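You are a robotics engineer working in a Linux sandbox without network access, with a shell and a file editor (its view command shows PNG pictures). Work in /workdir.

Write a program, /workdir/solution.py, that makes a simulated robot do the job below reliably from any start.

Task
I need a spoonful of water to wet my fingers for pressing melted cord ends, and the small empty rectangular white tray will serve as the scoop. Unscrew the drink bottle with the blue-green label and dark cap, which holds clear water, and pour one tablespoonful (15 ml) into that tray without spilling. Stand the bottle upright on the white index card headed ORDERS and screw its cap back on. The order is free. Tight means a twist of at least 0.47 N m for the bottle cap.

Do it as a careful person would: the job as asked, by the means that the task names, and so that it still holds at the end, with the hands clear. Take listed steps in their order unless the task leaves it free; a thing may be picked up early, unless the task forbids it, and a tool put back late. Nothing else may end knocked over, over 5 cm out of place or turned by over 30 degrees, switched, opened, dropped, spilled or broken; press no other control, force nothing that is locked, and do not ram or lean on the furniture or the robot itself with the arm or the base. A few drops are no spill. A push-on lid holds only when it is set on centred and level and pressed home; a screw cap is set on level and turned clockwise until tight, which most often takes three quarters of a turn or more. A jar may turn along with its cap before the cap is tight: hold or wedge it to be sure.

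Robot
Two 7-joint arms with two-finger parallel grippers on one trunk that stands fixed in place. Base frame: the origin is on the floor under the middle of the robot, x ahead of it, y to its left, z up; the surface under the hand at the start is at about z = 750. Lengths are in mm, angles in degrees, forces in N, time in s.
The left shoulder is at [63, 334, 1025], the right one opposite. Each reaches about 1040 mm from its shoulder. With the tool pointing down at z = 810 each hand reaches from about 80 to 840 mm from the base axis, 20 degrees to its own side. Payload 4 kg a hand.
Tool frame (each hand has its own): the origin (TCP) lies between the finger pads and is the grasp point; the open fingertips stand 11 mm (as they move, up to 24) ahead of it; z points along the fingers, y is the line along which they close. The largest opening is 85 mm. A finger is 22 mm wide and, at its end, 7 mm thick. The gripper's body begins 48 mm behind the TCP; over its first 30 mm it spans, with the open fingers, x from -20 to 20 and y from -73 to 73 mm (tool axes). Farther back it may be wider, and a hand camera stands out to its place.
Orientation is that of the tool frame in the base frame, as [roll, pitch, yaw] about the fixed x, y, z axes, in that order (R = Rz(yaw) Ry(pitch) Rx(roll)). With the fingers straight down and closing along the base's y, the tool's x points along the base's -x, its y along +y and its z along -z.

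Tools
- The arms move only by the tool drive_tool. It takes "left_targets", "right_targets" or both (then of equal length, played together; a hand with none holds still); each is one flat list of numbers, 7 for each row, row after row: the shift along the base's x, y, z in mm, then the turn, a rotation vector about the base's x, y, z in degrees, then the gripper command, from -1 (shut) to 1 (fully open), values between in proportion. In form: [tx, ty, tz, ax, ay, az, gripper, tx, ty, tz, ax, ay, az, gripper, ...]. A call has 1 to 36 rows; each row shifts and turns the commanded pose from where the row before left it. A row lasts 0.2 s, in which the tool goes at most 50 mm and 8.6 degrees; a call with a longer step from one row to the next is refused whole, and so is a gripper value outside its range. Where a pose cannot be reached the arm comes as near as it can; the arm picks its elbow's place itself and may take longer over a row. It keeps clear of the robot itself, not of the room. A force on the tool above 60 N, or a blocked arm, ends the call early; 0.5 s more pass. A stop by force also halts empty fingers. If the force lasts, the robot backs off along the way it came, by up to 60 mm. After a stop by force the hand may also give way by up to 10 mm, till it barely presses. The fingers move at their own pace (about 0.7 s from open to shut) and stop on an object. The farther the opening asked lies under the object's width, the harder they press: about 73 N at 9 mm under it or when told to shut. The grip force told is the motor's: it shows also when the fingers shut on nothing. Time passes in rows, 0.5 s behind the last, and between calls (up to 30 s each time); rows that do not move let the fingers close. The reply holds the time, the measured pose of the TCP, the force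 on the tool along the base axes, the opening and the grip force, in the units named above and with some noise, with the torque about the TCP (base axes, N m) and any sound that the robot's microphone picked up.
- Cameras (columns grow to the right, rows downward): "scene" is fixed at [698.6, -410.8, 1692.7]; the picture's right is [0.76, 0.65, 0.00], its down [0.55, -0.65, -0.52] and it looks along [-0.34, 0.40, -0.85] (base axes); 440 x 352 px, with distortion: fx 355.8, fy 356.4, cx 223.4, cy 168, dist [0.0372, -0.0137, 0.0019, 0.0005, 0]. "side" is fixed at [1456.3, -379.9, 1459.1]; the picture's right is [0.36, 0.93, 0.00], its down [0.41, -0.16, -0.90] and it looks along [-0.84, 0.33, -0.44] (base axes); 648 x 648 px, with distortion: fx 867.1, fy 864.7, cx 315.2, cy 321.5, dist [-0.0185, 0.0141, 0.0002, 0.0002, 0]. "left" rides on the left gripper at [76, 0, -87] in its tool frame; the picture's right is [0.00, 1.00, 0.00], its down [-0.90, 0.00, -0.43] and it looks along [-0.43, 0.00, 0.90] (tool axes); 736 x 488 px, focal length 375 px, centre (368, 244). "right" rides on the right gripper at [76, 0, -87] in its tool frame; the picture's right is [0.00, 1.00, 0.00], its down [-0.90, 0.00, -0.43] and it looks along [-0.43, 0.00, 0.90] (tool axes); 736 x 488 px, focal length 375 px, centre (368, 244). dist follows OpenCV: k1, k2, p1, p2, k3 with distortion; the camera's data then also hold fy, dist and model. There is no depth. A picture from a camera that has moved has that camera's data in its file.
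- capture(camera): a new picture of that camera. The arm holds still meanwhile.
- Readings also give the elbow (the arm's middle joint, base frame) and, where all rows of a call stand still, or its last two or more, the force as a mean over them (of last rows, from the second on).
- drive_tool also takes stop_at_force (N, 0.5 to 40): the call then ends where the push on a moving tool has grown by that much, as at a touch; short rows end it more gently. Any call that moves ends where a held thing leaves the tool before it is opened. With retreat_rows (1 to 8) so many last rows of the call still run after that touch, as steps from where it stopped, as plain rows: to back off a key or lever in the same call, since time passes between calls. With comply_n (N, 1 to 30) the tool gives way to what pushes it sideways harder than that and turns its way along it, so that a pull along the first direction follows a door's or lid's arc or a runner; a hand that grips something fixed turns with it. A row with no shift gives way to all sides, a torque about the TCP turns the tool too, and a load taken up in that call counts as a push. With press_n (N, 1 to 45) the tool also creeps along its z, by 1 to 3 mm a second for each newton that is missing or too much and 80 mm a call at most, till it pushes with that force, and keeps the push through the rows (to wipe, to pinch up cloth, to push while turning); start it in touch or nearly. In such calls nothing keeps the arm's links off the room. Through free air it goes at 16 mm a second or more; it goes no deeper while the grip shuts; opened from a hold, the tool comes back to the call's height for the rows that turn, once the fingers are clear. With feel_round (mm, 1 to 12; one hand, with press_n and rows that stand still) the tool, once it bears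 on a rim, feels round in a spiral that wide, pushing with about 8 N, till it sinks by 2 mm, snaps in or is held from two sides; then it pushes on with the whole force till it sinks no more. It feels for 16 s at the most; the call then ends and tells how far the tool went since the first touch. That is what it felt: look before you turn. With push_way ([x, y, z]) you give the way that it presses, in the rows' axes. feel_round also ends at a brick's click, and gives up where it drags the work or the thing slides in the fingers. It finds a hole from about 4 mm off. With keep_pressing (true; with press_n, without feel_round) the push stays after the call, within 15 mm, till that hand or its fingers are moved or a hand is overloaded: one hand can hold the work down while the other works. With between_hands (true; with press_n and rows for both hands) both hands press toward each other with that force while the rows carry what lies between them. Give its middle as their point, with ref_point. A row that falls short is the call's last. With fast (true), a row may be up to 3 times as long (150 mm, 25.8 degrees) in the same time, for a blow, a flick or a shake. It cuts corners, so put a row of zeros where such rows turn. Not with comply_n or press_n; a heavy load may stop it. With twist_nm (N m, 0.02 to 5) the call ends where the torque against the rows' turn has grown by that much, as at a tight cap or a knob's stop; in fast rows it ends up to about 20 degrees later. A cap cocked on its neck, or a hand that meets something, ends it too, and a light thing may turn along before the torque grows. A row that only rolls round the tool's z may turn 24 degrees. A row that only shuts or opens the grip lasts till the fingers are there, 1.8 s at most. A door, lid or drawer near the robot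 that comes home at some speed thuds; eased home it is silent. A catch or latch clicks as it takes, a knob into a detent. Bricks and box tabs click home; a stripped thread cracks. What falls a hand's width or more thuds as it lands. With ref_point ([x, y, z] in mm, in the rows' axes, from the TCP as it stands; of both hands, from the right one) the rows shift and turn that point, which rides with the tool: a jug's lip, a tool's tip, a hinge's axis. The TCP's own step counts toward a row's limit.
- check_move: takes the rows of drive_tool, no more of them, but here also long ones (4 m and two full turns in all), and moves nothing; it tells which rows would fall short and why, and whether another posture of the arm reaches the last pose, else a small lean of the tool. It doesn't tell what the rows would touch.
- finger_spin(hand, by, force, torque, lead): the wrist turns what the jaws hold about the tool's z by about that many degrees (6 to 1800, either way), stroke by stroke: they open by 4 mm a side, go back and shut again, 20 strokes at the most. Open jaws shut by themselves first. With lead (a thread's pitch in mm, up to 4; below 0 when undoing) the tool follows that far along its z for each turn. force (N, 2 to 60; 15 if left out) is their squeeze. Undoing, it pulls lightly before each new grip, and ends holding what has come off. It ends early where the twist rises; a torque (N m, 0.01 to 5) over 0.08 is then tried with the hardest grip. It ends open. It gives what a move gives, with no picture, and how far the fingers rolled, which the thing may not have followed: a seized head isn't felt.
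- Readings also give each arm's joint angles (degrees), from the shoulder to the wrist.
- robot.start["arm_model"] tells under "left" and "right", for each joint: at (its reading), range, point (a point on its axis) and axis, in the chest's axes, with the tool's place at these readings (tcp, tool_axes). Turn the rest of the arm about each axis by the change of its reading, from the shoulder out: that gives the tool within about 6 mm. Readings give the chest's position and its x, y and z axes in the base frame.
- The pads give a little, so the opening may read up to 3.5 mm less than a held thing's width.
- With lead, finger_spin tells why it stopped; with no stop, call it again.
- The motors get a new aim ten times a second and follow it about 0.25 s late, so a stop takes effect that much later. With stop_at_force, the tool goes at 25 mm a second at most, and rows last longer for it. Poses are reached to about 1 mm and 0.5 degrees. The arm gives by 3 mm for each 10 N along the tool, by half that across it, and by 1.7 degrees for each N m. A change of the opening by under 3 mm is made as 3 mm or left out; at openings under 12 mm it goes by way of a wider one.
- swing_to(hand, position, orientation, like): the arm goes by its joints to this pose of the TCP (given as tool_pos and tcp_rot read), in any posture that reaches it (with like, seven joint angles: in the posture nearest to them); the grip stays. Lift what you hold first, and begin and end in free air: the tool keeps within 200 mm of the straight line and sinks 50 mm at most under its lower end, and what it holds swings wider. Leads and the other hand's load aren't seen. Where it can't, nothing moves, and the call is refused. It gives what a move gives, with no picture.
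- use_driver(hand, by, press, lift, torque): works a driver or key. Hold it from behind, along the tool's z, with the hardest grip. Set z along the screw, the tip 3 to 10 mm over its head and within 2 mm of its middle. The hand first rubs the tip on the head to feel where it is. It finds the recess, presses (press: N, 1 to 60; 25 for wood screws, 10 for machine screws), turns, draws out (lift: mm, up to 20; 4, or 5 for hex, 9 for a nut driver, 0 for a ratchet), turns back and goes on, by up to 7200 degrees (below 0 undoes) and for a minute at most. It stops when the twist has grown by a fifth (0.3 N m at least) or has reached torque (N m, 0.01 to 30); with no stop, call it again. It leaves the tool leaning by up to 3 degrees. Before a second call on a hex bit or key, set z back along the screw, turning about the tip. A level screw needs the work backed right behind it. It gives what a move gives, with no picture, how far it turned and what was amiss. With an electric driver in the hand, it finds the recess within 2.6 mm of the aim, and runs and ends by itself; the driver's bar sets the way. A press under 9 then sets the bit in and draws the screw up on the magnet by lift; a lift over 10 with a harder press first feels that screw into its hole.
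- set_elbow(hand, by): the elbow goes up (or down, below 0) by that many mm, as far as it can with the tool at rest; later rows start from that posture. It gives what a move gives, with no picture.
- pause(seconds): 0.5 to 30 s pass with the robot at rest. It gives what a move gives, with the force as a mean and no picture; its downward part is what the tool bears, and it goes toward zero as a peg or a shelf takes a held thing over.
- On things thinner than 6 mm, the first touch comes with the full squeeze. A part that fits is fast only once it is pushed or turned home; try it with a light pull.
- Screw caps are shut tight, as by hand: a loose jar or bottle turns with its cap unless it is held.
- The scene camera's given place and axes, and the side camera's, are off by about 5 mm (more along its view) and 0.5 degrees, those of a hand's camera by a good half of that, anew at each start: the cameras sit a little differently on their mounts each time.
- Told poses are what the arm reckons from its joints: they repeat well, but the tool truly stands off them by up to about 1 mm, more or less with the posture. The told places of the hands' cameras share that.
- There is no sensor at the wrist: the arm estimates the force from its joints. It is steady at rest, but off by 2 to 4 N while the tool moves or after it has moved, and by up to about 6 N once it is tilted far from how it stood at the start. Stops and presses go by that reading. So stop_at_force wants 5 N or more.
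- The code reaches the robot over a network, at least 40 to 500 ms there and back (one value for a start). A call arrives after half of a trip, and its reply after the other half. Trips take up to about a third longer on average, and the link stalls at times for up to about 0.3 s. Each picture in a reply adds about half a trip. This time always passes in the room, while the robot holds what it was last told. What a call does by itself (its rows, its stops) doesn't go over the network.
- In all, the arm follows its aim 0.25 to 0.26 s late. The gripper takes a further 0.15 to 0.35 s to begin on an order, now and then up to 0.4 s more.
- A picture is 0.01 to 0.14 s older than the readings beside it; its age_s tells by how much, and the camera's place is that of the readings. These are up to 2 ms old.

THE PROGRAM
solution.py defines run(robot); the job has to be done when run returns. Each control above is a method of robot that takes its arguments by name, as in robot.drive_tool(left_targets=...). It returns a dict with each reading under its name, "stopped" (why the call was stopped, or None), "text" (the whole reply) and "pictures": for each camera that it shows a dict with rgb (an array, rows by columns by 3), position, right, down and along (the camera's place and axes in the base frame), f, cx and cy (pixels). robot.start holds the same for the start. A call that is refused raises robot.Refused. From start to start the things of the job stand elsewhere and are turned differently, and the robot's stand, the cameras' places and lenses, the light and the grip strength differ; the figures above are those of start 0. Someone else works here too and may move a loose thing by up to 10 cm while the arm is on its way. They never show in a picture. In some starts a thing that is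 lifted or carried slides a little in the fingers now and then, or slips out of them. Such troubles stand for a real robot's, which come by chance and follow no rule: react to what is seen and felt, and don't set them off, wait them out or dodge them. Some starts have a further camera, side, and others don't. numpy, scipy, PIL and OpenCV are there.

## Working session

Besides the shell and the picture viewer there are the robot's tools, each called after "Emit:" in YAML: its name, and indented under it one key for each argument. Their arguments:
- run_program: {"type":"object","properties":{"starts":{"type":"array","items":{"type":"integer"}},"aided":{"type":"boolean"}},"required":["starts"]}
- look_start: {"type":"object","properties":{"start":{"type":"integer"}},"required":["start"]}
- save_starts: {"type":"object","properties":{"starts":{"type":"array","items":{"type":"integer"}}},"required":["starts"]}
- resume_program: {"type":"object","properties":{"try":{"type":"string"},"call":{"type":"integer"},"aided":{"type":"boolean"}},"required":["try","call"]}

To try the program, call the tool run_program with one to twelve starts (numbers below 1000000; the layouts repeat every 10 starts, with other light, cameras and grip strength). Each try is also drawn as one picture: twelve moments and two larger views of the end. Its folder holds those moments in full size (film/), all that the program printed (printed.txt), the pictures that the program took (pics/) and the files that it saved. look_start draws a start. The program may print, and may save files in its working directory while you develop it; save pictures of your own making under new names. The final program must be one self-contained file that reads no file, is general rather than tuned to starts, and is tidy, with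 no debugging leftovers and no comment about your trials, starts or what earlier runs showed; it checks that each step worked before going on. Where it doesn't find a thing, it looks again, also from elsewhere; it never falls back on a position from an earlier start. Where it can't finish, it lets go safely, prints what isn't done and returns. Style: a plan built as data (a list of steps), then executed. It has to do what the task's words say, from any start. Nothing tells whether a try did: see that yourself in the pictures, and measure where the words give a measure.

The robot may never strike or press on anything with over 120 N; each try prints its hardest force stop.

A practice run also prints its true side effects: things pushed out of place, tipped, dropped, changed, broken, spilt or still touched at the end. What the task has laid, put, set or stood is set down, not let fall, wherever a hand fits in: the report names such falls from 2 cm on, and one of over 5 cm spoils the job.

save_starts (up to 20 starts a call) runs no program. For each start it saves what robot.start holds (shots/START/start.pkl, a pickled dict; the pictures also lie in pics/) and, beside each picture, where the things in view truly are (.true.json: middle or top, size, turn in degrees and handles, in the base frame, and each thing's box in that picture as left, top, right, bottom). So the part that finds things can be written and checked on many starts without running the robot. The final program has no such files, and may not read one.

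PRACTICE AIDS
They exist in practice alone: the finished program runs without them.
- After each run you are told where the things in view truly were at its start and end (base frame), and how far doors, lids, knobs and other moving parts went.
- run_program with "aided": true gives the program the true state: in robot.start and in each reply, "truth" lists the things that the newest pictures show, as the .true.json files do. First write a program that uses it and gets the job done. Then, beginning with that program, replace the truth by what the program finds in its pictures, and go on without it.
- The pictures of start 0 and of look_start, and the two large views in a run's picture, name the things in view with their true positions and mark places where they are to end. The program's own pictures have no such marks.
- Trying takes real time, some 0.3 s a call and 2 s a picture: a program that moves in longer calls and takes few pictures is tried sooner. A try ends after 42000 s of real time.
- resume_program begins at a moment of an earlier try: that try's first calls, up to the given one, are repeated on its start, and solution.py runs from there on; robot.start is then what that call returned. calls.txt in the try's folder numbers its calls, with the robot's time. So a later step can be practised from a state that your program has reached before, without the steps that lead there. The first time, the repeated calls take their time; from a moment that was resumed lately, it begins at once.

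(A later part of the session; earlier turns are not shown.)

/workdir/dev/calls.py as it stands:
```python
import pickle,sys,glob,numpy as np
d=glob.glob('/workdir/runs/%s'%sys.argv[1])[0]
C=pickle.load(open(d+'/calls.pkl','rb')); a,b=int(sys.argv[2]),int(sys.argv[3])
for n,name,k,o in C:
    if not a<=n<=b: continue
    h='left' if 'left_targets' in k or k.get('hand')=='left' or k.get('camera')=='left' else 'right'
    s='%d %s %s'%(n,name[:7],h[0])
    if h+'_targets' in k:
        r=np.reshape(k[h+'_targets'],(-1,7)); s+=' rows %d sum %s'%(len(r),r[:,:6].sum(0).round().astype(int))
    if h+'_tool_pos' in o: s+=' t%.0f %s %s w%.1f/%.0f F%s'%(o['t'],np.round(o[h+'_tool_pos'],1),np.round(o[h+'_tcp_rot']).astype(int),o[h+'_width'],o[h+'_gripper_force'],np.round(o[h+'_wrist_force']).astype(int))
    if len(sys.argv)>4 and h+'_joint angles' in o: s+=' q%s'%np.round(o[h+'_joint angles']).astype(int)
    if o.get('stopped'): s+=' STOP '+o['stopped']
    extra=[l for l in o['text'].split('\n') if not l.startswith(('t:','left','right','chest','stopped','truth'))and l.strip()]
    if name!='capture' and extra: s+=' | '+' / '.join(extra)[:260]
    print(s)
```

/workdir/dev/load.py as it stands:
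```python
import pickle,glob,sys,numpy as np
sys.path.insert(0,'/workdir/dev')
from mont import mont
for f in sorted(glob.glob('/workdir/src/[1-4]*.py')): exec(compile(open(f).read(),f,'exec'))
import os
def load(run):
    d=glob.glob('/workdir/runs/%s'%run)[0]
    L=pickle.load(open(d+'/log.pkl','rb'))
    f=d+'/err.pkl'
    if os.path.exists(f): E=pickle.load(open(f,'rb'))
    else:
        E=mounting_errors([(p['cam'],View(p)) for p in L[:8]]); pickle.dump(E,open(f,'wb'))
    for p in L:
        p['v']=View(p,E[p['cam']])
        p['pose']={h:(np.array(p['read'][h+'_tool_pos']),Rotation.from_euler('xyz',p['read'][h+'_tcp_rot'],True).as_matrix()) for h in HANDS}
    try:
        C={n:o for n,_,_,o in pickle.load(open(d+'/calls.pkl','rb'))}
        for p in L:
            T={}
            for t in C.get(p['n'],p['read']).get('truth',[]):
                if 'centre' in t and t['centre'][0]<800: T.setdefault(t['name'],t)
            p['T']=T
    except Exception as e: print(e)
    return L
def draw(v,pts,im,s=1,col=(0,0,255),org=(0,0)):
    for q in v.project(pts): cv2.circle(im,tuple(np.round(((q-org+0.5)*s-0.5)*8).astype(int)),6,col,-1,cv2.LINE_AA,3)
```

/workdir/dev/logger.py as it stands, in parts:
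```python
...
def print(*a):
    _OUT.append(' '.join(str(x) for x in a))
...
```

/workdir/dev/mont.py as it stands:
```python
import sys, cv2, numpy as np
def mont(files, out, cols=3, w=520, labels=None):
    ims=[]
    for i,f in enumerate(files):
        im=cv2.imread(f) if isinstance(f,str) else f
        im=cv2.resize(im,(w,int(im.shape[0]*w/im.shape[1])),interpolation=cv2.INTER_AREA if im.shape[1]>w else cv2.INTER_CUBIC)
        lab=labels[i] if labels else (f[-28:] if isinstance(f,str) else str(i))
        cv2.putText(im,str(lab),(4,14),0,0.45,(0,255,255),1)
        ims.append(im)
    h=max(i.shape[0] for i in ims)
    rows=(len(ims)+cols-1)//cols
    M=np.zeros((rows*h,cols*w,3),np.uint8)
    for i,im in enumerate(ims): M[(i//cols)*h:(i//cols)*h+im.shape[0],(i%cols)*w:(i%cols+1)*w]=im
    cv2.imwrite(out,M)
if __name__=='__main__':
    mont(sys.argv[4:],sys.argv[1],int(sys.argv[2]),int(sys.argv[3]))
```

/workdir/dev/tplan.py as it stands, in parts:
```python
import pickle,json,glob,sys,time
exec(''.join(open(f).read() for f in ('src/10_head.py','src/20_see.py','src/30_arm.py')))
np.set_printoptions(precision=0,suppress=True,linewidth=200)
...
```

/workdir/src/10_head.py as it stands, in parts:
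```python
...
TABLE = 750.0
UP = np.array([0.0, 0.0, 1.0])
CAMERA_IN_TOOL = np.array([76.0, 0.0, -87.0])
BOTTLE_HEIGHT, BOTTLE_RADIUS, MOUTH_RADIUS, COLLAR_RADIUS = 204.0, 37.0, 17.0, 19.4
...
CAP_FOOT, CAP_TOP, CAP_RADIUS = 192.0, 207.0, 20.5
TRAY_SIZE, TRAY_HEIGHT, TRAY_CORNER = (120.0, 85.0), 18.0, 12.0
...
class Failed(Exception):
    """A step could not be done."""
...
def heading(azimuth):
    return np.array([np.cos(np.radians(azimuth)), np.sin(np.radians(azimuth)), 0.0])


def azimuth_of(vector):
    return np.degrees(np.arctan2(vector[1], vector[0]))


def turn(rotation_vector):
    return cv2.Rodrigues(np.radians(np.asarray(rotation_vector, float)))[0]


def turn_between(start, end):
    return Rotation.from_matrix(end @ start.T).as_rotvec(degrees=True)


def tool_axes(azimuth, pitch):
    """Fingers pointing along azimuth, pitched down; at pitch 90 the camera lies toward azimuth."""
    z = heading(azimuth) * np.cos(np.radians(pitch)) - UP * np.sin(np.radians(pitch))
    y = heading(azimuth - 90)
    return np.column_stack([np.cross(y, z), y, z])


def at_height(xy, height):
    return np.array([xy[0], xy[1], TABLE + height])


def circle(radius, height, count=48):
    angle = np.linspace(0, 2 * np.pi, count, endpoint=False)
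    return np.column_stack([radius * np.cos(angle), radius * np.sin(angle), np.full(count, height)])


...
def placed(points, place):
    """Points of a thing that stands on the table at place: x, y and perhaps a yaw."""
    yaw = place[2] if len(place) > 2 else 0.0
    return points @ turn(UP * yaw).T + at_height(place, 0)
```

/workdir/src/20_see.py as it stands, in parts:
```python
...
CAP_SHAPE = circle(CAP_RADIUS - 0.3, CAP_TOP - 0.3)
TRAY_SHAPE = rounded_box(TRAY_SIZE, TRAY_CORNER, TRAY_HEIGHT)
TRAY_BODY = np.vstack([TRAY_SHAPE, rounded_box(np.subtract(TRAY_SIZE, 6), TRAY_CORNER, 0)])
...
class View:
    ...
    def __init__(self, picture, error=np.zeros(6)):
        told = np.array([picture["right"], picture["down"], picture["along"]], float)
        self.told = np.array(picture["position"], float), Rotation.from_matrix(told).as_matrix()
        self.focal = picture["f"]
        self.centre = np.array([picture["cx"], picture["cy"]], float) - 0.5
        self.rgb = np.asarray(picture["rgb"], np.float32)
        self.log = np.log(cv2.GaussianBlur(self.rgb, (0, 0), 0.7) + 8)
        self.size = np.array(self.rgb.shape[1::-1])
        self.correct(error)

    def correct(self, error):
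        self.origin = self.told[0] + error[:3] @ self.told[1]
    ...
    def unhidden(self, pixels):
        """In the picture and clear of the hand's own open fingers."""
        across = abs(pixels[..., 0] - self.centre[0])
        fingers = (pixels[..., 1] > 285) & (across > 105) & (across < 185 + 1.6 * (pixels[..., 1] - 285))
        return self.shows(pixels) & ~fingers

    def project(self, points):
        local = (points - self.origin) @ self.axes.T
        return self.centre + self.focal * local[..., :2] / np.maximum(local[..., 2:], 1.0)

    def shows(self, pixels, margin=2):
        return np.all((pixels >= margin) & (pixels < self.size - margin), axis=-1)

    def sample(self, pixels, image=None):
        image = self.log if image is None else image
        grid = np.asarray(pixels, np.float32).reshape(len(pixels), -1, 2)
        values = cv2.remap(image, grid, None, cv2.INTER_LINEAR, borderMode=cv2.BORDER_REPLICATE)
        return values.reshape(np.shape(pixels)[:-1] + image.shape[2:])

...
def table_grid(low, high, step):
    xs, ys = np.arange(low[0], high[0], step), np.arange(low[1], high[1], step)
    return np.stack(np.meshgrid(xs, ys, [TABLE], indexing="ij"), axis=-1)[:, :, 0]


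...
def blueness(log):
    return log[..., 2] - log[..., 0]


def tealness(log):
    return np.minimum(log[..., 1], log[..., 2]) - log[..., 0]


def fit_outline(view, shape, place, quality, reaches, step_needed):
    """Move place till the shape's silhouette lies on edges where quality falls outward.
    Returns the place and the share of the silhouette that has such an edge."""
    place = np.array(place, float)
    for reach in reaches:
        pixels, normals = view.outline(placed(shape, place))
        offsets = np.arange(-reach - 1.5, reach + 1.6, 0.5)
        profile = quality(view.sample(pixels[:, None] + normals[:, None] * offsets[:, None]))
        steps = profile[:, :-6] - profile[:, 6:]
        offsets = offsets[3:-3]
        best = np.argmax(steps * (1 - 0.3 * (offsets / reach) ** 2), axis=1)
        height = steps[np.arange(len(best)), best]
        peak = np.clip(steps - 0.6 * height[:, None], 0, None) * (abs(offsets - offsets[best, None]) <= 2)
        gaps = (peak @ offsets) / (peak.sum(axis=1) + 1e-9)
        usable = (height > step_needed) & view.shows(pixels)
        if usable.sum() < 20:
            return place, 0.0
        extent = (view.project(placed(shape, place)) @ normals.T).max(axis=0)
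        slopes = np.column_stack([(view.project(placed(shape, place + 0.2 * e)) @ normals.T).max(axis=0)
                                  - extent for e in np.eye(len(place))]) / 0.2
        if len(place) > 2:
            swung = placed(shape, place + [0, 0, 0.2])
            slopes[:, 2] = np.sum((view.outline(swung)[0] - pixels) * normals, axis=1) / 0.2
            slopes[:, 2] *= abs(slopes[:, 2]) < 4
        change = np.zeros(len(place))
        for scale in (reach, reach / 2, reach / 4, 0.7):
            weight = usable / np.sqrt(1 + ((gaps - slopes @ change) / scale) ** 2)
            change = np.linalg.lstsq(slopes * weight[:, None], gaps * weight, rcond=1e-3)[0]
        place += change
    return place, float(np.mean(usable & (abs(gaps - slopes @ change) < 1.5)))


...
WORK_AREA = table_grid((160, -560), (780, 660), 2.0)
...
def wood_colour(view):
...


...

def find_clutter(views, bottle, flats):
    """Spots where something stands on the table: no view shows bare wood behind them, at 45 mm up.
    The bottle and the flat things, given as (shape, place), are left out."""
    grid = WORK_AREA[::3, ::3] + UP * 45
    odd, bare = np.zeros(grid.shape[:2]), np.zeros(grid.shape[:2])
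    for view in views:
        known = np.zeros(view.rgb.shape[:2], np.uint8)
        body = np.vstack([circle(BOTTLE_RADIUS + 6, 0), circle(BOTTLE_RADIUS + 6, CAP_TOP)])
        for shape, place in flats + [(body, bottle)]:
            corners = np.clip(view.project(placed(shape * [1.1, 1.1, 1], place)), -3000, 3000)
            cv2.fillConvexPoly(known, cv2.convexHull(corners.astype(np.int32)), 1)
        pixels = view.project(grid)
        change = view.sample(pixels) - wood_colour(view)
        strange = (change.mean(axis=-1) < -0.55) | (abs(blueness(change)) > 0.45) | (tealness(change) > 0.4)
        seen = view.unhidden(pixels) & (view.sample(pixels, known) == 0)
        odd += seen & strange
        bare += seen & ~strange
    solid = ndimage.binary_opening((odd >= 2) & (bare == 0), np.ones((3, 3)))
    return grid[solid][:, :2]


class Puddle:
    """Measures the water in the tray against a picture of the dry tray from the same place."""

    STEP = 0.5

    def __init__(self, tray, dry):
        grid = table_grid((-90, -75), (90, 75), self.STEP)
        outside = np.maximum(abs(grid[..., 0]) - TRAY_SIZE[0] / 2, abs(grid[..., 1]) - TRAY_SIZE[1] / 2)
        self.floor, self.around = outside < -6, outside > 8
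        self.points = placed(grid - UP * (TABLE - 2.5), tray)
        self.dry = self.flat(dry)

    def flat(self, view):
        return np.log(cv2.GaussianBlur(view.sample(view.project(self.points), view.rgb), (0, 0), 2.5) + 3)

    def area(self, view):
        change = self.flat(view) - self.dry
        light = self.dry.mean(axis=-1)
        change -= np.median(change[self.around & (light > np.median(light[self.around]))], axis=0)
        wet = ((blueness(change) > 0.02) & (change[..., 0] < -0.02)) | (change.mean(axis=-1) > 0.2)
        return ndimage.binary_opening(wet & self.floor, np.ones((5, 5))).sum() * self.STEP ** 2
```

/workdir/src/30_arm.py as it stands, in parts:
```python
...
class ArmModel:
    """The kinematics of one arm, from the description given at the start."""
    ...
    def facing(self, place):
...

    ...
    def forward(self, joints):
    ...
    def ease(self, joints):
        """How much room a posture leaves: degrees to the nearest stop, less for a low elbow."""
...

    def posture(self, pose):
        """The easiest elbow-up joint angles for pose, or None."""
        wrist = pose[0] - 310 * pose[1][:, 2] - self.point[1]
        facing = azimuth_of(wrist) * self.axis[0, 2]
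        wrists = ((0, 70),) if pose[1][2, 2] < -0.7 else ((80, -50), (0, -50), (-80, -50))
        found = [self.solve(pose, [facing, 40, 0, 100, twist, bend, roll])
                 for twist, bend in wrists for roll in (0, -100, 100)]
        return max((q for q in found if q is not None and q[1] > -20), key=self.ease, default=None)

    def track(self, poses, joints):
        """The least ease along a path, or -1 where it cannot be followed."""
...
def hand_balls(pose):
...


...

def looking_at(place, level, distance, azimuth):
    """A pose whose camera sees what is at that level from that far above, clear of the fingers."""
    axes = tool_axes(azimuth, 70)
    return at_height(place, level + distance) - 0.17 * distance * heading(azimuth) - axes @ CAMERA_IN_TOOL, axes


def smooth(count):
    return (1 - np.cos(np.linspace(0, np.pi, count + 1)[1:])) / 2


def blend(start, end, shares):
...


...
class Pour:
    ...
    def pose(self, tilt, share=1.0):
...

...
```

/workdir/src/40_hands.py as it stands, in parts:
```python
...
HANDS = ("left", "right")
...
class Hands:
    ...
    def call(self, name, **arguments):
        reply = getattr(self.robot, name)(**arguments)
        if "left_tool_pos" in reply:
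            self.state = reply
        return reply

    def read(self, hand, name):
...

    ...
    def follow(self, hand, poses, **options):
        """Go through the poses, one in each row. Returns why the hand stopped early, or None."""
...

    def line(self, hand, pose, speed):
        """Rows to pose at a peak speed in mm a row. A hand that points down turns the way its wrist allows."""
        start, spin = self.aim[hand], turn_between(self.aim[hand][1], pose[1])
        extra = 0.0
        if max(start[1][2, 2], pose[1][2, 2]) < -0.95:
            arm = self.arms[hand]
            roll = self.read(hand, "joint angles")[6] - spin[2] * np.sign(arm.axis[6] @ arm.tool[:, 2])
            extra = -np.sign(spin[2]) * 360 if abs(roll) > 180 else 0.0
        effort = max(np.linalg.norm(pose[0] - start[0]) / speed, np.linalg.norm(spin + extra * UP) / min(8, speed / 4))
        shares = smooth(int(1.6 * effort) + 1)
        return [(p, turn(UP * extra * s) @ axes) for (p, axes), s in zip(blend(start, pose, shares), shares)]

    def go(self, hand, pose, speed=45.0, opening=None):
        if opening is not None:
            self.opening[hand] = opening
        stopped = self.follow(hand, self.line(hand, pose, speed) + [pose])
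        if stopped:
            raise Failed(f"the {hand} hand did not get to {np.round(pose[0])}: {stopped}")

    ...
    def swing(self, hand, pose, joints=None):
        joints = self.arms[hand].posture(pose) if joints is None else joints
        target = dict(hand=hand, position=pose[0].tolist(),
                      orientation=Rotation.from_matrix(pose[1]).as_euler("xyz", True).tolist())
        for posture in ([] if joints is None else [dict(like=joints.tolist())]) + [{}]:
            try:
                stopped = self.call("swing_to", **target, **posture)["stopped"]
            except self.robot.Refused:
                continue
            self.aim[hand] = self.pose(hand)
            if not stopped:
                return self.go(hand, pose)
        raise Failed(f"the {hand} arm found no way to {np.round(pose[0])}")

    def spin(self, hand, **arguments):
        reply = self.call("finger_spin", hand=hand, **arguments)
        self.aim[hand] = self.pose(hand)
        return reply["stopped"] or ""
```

View /workdir/tmp/m.png

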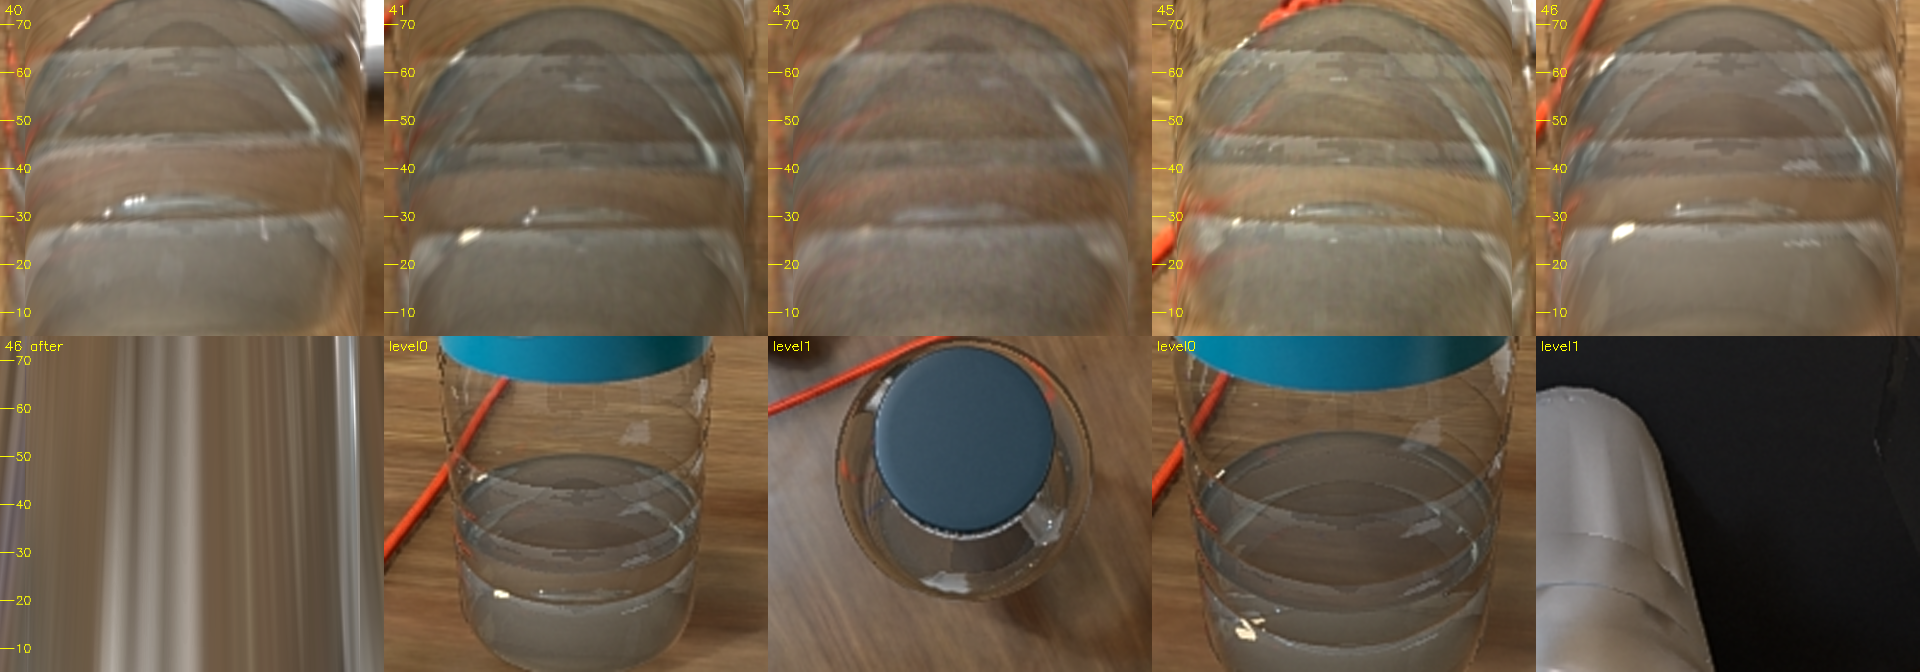

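```bash
cd /workdir && cat > dev/level.py <<'E'
def level(v,b,r=34.0):
    az=azimuth_of(at_height(b,0)-v.origin)
    arc=np.array([r*heading(az+a) for a in np.arange(-45,46,2.0)])
    hs=np.arange(15,80,0.1)
    prof=v.sample(v.project(at_height(b,0)+arc[None]+hs[:,None,None]*UP))
    q=(blueness(prof)-0.5*prof[...,0]).mean(1)
    st=ndimage.gaussian_filter1d(q,9,order=1); k=np.argmin(st)
    return round(hs[k],1),round(-st[k]*100,2)
def levels(L):
    out={}
    for tag in ('level0','level1'):
        S=[p for p in L if p['tag']==tag and p['cam']=='left' and abs(p['pose']['left'][1][2,2])<0.3 and p['pose']['left'][0][2]<TABLE+100]
        out[tag]=[]
        for p in S:
            b=np.array(p['T']['sports drink bottle']['centre'][:2]); d=np.linalg.norm(p['pose']['left'][0][:2]-b)
            if d>40: out[tag].append((int(round(d,-1)),level(p['v'],b)[0]))
        out[tag].sort()
    return out
E
python3 - <<'E' | sed 's/np.float64//g'
exec(open('/workdir/dev/load.py').read()); exec(open('/workdir/dev/level.py').read())
for s in ('008_start40','008_start41','008_start43','008_start45','008_start46','007_start31','007_start38'): print(s,levels(load(s)))
E
```

```text
008_start40 {'level0': [(50, (60.0)), (100, (75.4)), (160, (77.1))], 'level1': []}
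008_start41 {'level0': [(50, (44.5)), (100, (62.6)), (160, (73.9))], 'level1': []}
008_start43 {'level0': [(50, (66.7)), (100, (78.8)), (160, (42.5))], 'level1': []}
008_start45 {'level0': [(60, (67.4)), (100, (78.7)), (160, (75.0))], 'level1': []}
008_start46 {'level0': [(50, (58.3)), (100, (72.2)), (160, (40.7))], 'level1': [(60, (59.0)), (100, (72.9)), (160, (37.2))]}
007_start31 {'level0': [(130, (68.9))], 'level1': [(130, (68.9))]}
007_start38 {'level0': [(130, (71.0))], 'level1': [(130, (47.4))]}
```

```bash
cd /workdir && sed -i 's/hs=np.arange(15,80,0.1)/hs=np.arange(30,50,0.1)/' dev/level.py && python3 - <<'E' | sed 's/np.float64//g'
exec(open('/workdir/dev/load.py').read()); exec(open('/workdir/dev/level.py').read())
for s in ('008_start40','008_start41','008_start43','008_start45','008_start46','007_start31','007_start38'): print(s,levels(load(s)))
L=load('008_start46'); ims=[];lab=[]
S=[p for p in L if p['tag'].startswith('level') and p['cam']=='left' and abs(p['pose']['left'][1][2,2])<0.3 and p['pose']['left'][0][2]<TABLE+100]
for p in [S[i] for i in (0,7,1,6,2,5)]:
    v=p['v']; b=p['T']['sports drink bottle']['centre'][:2]; az=azimuth_of(at_height(b,0)-v.origin)
    u=np.arange(-40,40,0.25); z=np.arange(60,5,-0.15); r=np.sqrt(np.clip(34**2-u**2,0,None))
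    pts=at_height(b,0)+u[None,:,None]*heading(az-90)+r[None,:,None]*heading(az)+z[:,None,None]*UP
    im=np.clip(v.sample(v.project(pts),v.rgb)*1.7,0,255).astype(np.uint8)[:,:,::-1].copy()
    for h in range(10,60,5): y=int((60-h)/0.15); cv2.line(im,(150,y),(170,y),(0,255,255)); cv2.putText(im,str(h),(2,y+4),0,0.4,(0,255,255))
    ims.append(im); lab.append(p['tag'])
mont(ims,'tmp/m.png',6,320,lab)
E
```

```text
008_start40 {'level0': [(50, (31.3)), (100, (47.8)), (160, (47.4))], 'level1': []}
008_start41 {'level0': [(50, (44.5)), (100, (42.4)), (160, (42.4))], 'level1': []}
008_start43 {'level0': [(50, (30.0)), (100, (43.3)), (160, (42.5))], 'level1': []}
008_start45 {'level0': [(60, (47.6)), (100, (43.1)), (160, (42.5))], 'level1': []}
008_start46 {'level0': [(50, (30.0)), (100, (41.1)), (160, (40.7))], 'level1': [(60, (30.0)), (100, (37.8)), (160, (37.2))]}
007_start31 {'level0': [(130, (47.6))], 'level1': [(130, (47.1))]}
007_start38 {'level0': [(130, (47.8))], 'level1': [(130, (47.4))]}
```

View /workdir/tmp/m.png

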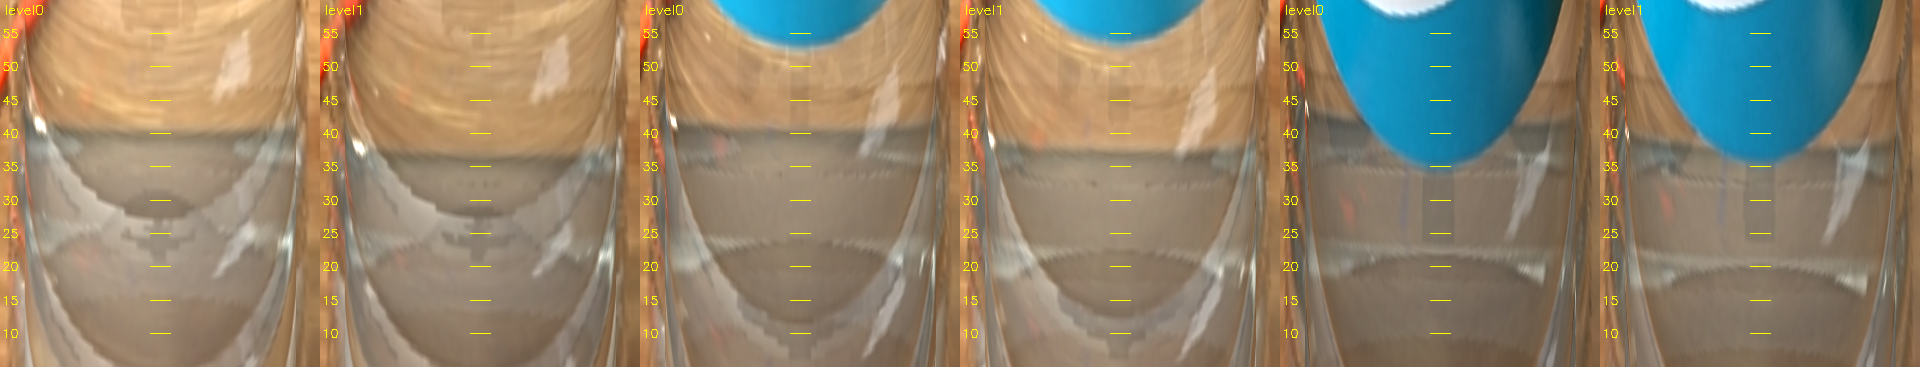

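```bash
cd /workdir && python3 dev/calls.py 008_start46 124 146 | cut -c1-330; python3 - <<'E'
exec(open('/workdir/dev/load.py').read())
L=load('008_start46')
S=[p for p in L if p['tag']=='set_cap_on'][:1]+[p for p in L if p['cam']=='left'][-5:]
mont([p['rgb'][:,:,::-1].copy() for p in S],'tmp/m.png',3,600,['%d %s'%(p['n'],p['tag']) for p in S])
E
```

```text
124 drive_t l rows 19 sum [  0   0 -28   0   0   0] t249 [494.7 130.1 830.4] [-177  -82  -83] w65.5/39 F[-1  0 -1] STOP stopped in row 13 (left hand): the force on the tool changed by as much as was asked; the commanded pose now lies on the row's line, as far along as the tool got
125 drive_t l rows 4 sum [0 0 0 0 0 0] t252 [494.7 130.2 830.4] [-177  -82  -83] w84.7/0 F[-1  0 -1]
126 drive_t l rows 2 sum [ 0 -1  0  0  0  0] t253 [494.3 129.1 830.3] [-177  -82  -83] w84.7/0 F[-1  0 -1]
127 drive_t l rows 4 sum [0 0 0 0 0 0] t254 [494.4 129.3 830.4] [179 -82 -80] w70.7/6 F[ 0  1 -1]
128 drive_t l rows 4 sum [0 0 0 0 0 0] t257 [495.2 129.3 830.9] [-179  -82  -81] w65.5/40 F[ 0  1 -1]
129 drive_t r rows 10 sum [  0   0 162   0   0   0] t260 [ 160.6   10.4 1050.2] [-180    0  -90] w40.2/74 F[ 1  1 -1]
130 drive_t r rows 29 sum [281  62   2  -9 -24 135] t266 [ 441.4   72.2 1052.3] [-180  -20   46] w40.2/73 F[-3  2 -1]
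131 capture r
132 capture r
133 drive_t r rows 8 sum [ 55  55 -55 -15  14   0] t270 [495.1 127.3 996.9] [180   0  47] w40.2/74 F[1 3 1]
134 drive_t r rows 5 sum [  0   0 -15   0   0   0] t271 [495.8 127.4 982.2] [180   0  47] w40.2/74 F[1 2 0]
135 drive_t r rows 3 sum [0 0 0 0 0 0] t278 [493.  127.9 964.2] [179   0  47] w40.2/74 F[1 1 0] STOP stopped in row 3 (right hand): it sank and bears again, or is held from two sides; the commanded pose is now the measured one | the right tool went since the first touch: [-3.0, 0.4, -8.6]
136 drive_t r rows 4 sum [0 0 0 0 0 0] t280 [493.4 127.7 964.2] [179   0  47] w61.9/0 F[0 2 0]
137 drive_t r rows 6 sum [ 0  0 86  0  0  0] t282 [ 493.4  127.3 1050.2] [179   0  47] w61.9/0 F[-1  2 -2]
138 drive_t r rows 5 sum [-55 -57   2  15 -13   0] t284 [ 438.3   70.3 1052.5] [180 -20  47] w61.9/0 F[-1  1 -1]
139 capture r
140 drive_t r rows 7 sum [ 54  57 -53 -15  14   0] t287 [492.6 128.  998.3] [-180    0   47] w61.9/0 F[1 0 0]
141 capture r
142 drive_t r rows 8 sum [ -1  -1 -38   0   0   0] t289 [491.  126.5 961. ] [-180    0   47] w61.9/0 F[0 2 0]
143 finger_ r t321 [493.5 126.7 958.9] [-179    0   18] w59.1/0 F[-2  1  0] STOP the twist at the wrist rose to the torque asked for | fingers rolled: 245.0 / strokes: 4
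144 drive_t r rows 4 sum [0 0 0 0 0 0] t322 [493.5 126.7 959. ] [-179    0   18] w62.3/0 F[-2  1  0]
145 drive_t r rows 6 sum [ 0  0 91  0  0  0] t324 [ 493.3  126.2 1050.6] [-179    0   18] w62.3/0 F[0 0 0]
146 drive_t r rows 21 sum [ -74 -527   80   -1    0  -18] t329 [ 419.9 -400.1 1130.7] [-180    0    0] w62.3/0 F[-1  3 -1]
```

View /workdir/tmp/m.png

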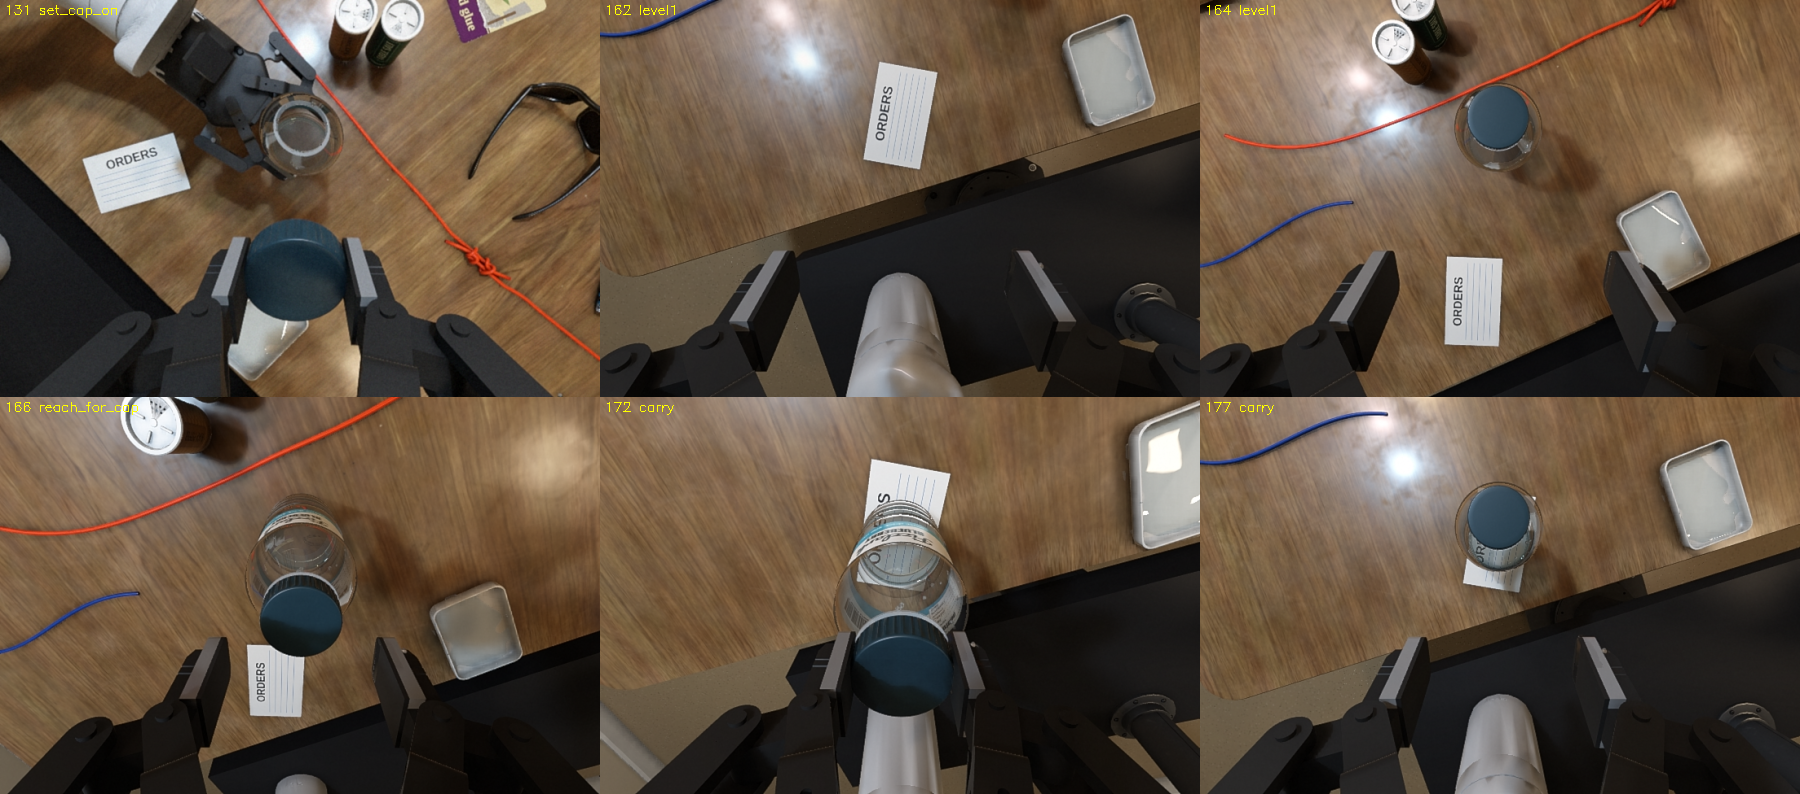

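```bash
cd /workdir && python3 - <<'E'
def sub(path,pairs):
    s=open(path).read()
    for a,b in pairs:
        if isinstance(a,tuple):
            i=s.index(a[0]); j=s.index(a[1],i) if a[1] else len(s); s=s[:i]+b+s[j:]
        else:
            assert a in s,a; s=s.replace(a,b)
    open(path,'w').write(s)
open('dev/sub.py','w').write('''def sub(path,pairs):
    s=open(path).read()
    for a,b in pairs:
        if isinstance(a,tuple):
            i=s.index(a[0]); j=s.index(a[1],i) if a[1] else len(s); s=s[:i]+b+s[j:]
        else:
            assert a in s,a; s=s.replace(a,b)
    open(path,'w').write(s)
''')
sub('src/20_see.py',[
('''        self.correct(error)

    def correct''','''        self.cover = np.zeros(self.rgb.shape[:2], np.uint8)
        self.correct(error)

    def covered_by(self, points):
        """Mark what lies behind a convex thing as hidden."""
        corners = np.clip(self.project(points), -3000, 3000).astype(np.int32)
        cv2.fillConvexPoly(self.cover, cv2.convexHull(corners), 1)
        return self

    def uncovered(self, pixels):
        return self.sample(pixels, self.cover) == 0

    def correct'''),
('''"""In the picture and clear of the hand's own open fingers."""''','''"""In the picture, uncovered, and clear of the hand's own open fingers."""'''),
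('return self.shows(pixels) & ~fingers','return self.shows(pixels) & self.uncovered(pixels) & ~fingers'),
('usable = (height > step_needed) & view.shows(pixels)','usable = (height > step_needed) & view.shows(pixels) & view.uncovered(pixels)'),
('return place, float(np.mean(usable & (abs(gaps - slopes @ change) < 1.5)))','return place, np.sum(usable & (abs(gaps - slopes @ change) < 1.5)) / max(view.uncovered(pixels).sum(), 45)'),
('Returns the place and the share of the silhouette that has','Returns the place and the share of the uncovered silhouette that has'),
('TRAY_SHAPE = ','BOTTLE_BODY = np.vstack([circle(BOTTLE_RADIUS + 2, 0), circle(BOTTLE_RADIUS + 2, 165), circle(CAP_RADIUS + 2, CAP_TOP)])\nTRAY_SHAPE = '),
(('def find_clutter','class Puddle'),'''def find_clutter(views, known):
    """Spots where something stands on the table: no view shows bare wood behind them, at 45 mm up.
    The known things, given as (shape, place), are left out."""
    grid = WORK_AREA[::3, ::3] + UP * 45
    odd, bare = np.zeros(grid.shape[:2]), np.zeros(grid.shape[:2])
    for view in views:
        for shape, place in known:
            view.covered_by(placed(shape * [1.2, 1.2, 1.02], place))
        pixels = view.project(grid)
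        change = view.sample(pixels) - wood_colour(view)
        strange = (change.mean(axis=-1) < -0.55) | (abs(blueness(change)) > 0.45) | (tealness(change) > 0.4)
        odd += view.unhidden(pixels) & strange
        bare += view.unhidden(pixels) & ~strange
    solid = ndimage.binary_opening((odd >= 2) & (bare == 0), np.ones((3, 3)))
    return grid[solid][:, :2]


'''),
(('class Puddle',None),'''class Puddle:
    """Measures the water in the tray. It spreads as a film of even depth that tints the floor blue,
    so its amount follows from its area. dry is a view of the dry tray from the same place."""

    STEP, FLOOR, FILM = 0.5, 2.5, 1.9

    def __init__(self, tray, dry):
        grid = table_grid((-90, -75), (90, 75), self.STEP) - UP * (TABLE - self.FLOOR)
        self.points = placed(grid, tray)
        self.floor, self.around = self.outside_rim(grid) < -3, self.outside_rim(grid) > 8
        eye = (dry.origin - at_height(tray, 0)) @ turn(UP * tray[2])
        sight_lines = grid + (eye - grid) * (TRAY_HEIGHT - self.FLOOR) / (eye[2] - self.FLOOR)
        seen = (self.outside_rim(grid) < -5) & (self.outside_rim(sight_lines) < -5)
        self.nearest_seen = tuple(ndimage.distance_transform_edt(~seen, return_indices=True)[1])
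        self.dry = self.flat(dry)

    @staticmethod
    def outside_rim(points):
        beyond = abs(points[..., :2]) - np.array(TRAY_SIZE) / 2 + TRAY_CORNER
        return np.linalg.norm(np.maximum(beyond, 0), axis=-1) + np.minimum(beyond.max(axis=-1), 0) - TRAY_CORNER

    def flat(self, view):
        return np.log(cv2.GaussianBlur(view.sample(view.project(self.points), view.rgb), (0, 0), 2.0) + 3)

    def wet(self, view):
        change = self.flat(view) - self.dry
        light = self.dry.mean(axis=-1)
        change -= np.median(change[self.around & (light > np.median(light[self.around]))], axis=0)
        tinted = (blueness(change) > 0.035) & (change[..., 0] < -0.015)
        wet = ndimage.binary_closing(tinted | (change.mean(axis=-1) > 0.15), np.ones((7, 7)))
        return ndimage.binary_opening(wet, np.ones((5, 5)))[self.nearest_seen] & self.floor

    def millilitres(self, view):
        return self.wet(view).sum() * self.STEP ** 2 * self.FILM / 1000


'''),
])
sub('src/30_arm.py',[
(('def looking_at','def smooth'),'''def looking_at(place, level, height, azimuth, slant=10.0):
    """A pose whose camera, at height, sees what is at that level clear of the fingers, slanting along azimuth."""
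    axes = tool_axes(azimuth, 80 - slant)
    camera = at_height(place, height) - np.tan(np.radians(slant)) * (height - level) * heading(azimuth)
    return camera - axes @ CAMERA_IN_TOOL, axes


''')])
sub('src/40_hands.py',[
(('    def line(','    def go('),'''    def line(self, hand, pose, speed):
        """Rows to pose at a peak speed in mm a row."""
        start = self.aim[hand]
        effort = max(np.linalg.norm(pose[0] - start[0]) / speed,
                     np.linalg.norm(turn_between(start[1], pose[1])) / min(8, speed / 4))
        return blend(start, pose, smooth(int(1.6 * effort) + 1)) + [pose]

'''),
('self.line(hand, pose, speed) + [pose])','self.line(hand, pose, speed))'),
('''    def spin(self''','''    def travel(self, hand, pose):
        """Go to a pose high over the table: straight where the joints allow it, else by a swing."""
        arm, path = self.arms[hand], self.line(hand, pose, 45.0)
        if arm.track(path[::3] + [pose], self.read(hand, "joint angles")) < 10 or self.follow(hand, path):
            self.swing(hand, pose)

    def spin(self'''),
(('        joints = self.arms[hand].posture(pose) if','    def travel'),'''        joints = self.arms[hand].posture(pose) if joints is None else joints
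        if joints is None:
            raise Failed(f"{np.round(pose[0])} is out of the {hand} arm's reach")
        stopped = self.call("swing_to", hand=hand, position=pose[0].tolist(), like=joints.tolist(),
                            orientation=Rotation.from_matrix(pose[1]).as_euler("xyz", True).tolist())["stopped"]
        self.aim[hand] = self.pose(hand)
        if stopped:
            raise Failed(f"the {hand} arm did not get to {np.round(pose[0])}: {stopped}")
        self.go(hand, pose)

'''),
('''        reply = getattr(self.robot, name)(**arguments)
''','''        try:
            reply = getattr(self.robot, name)(**arguments)
        except self.robot.Refused as refusal:
            raise Failed(f"{name} was refused: {refusal}") from refusal
'''),
])
E
python3 - <<'E'
import pickle,glob
for d in sorted(glob.glob('/workdir/runs/00[78]*')):
    C=pickle.load(open(d+'/calls.pkl','rb')); ns=[c[0] for c in C]
    print(d[-2:],'refused calls:',[n for n in range(1,ns[-1]) if n not in ns], end='; ')
exec(open('/workdir/dev/load.py').read())
L=load('008_start41'); st=L[0]['read']; arm=ArmModel(st['arm_model']['right'],np.array(st['chest position'])); print(arm.low,arm.high,arm.point[:2])
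for run,n in (('008_start41',49),('008_start40',48),('008_start43',50),('008_start45',48)):
    C=pickle.load(open('/workdir/runs/%s/calls.pkl'%run,'rb')); k=[i for i,c in enumerate(C) if c[1]=='finger_spin'][0]; o=C[k+2][3]
    q0=np.array(o['right_joint angles']); t=[x for x in C[2][3].get('truth',[])+st['truth'] if x['name']=='bead tray'][0]['centre'][:2]
    q1=arm.posture(looking_at(t,0,410,arm.facing(np.array(t))))
    P=[arm.forward(q0+(q1-q0)*s)[:2] for s in np.linspace(0,1,9)]
    print(q0.round(),q1.round(),'low',[int(min(b[2]-b[3] for b in hand_balls(p))-TABLE) for p in P],'tilt',[int(np.degrees(np.arccos(-p[1][2,2]))) for p in P])
E
```

```text
31 refused calls: []; 36 refused calls: []; 38 refused calls: []; 40 refused calls: []; 41 refused calls: []; 43 refused calls: []; 45 refused calls: []; 46 refused calls: []; [-175. -126. -175.    2. -175. -117. -175.] [175. 126. 175. 145. 175. 117. 175.] [[  60.  -330.1  896.4]
 [  60.9 -335.4 1024.8]]Traceback (most recent call last):
  File "<stdin>", line 11, in <module>
TypeError: unsupported operand type(s) for -: 'NoneType' and 'float'
```

```bash
cd /workdir && sed -i 's/q is not None and q\[1\] > -20/q is not None and q[1] > -60/' src/30_arm.py && python3 - <<'E'
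import pickle,glob
exec(open('/workdir/dev/load.py').read())
L=load('008_start41'); st=L[0]['read']; arms={h:ArmModel(st['arm_model'][h],np.array(st['chest position'])) for h in HANDS}; arm=arms['right']
for run,t in (('008_start41',(332,-115)),('008_start40',(499,-247)),('008_start43',(295,-270)),('008_start45',(468,-304))):
    C=pickle.load(open('/workdir/runs/%s/calls.pkl'%run,'rb')); k=[i for i,c in enumerate(C) if c[1]=='finger_spin'][0]; o=C[k+2][3]
    q0=np.array(o['right_joint angles'])
    q1=arm.posture(looking_at(t,0,410,arm.facing(np.array(t))))
    if q1 is None: print(run,None); continue
    P=[arm.forward(q0+(q1-q0)*s)[:2] for s in np.linspace(0,1,9)]
    print(q0.round(),q1.round(),'low',[int(min(b[2]-b[3] for b in hand_balls(p))-TABLE) for p in P],'tilt',[int(np.degrees(np.arccos(-p[1][2,2]))) for p in P])
for d in (200,250,300,400,500,600,700,750):
    pl=arm.point[0,:2]+d*heading(30)[:2]; row=[]
    for lev,h,sw,sl in ((0,410,0,10),(0,410,0,-10),(207,410,0,10),(207,410,0,-10),(0,440,0,28),(0,440,0,-25),(0,440,70,28),(0,440,-70,28)):
        q=arm.posture(looking_at(pl,lev,h,30+sw,sl)); row.append(None if q is None else int(arm.ease(q)))
    print(d,row)
E
```

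```text
[ 25.  47. -45.  44.  31.  97. 165.] [ 25. -26.  -6. 127.  -6.  59.   9.] low [284, 311, 330, 339, 338, 330, 318, 303, 287] tilt [0, 3, 6, 8, 10, 11, 13, 16, 19]
[ -1.  41. -62.  66.  36.  92. 175.] [  9. -10.  -1. 118.  -0.  52.   1.] low [284, 280, 278, 279, 278, 275, 274, 278, 287] tilt [0, 3, 6, 8, 9, 10, 12, 15, 20]
[ 12.  39. -50.  63.  28.  90. 170.] [  1. -44.  -1. 131.  -5.  73.  13.] low [284, 308, 328, 344, 350, 342, 326, 307, 287] tilt [0, 4, 9, 11, 13, 13, 13, 15, 19]
[ -4.  39. -62.  69.  34.  90. 175.] [ -2. -16.  -4. 122.  -2.  54.   3.] low [284, 282, 281, 283, 283, 280, 278, 280, 287] tilt [0, 3, 6, 7, 9, 10, 12, 15, 20]
200 [13, 30, 13, 27, 12, 14, 18, 16]
250 [14, 35, 15, 32, 12, 12, 21, 18]
300 [15, 38, 17, 37, 13, 8, 22, 21]
400 [22, 36, 26, 37, 9, None, 25, 24]
500 [33, 30, 39, 33, 10, None, 25, 25]
600 [49, 18, 55, 24, 17, None, 20, 20]
700 [59, None, 55, None, 28, None, None, None]
750 [54, None, 50, None, 35, None, None, None]
```

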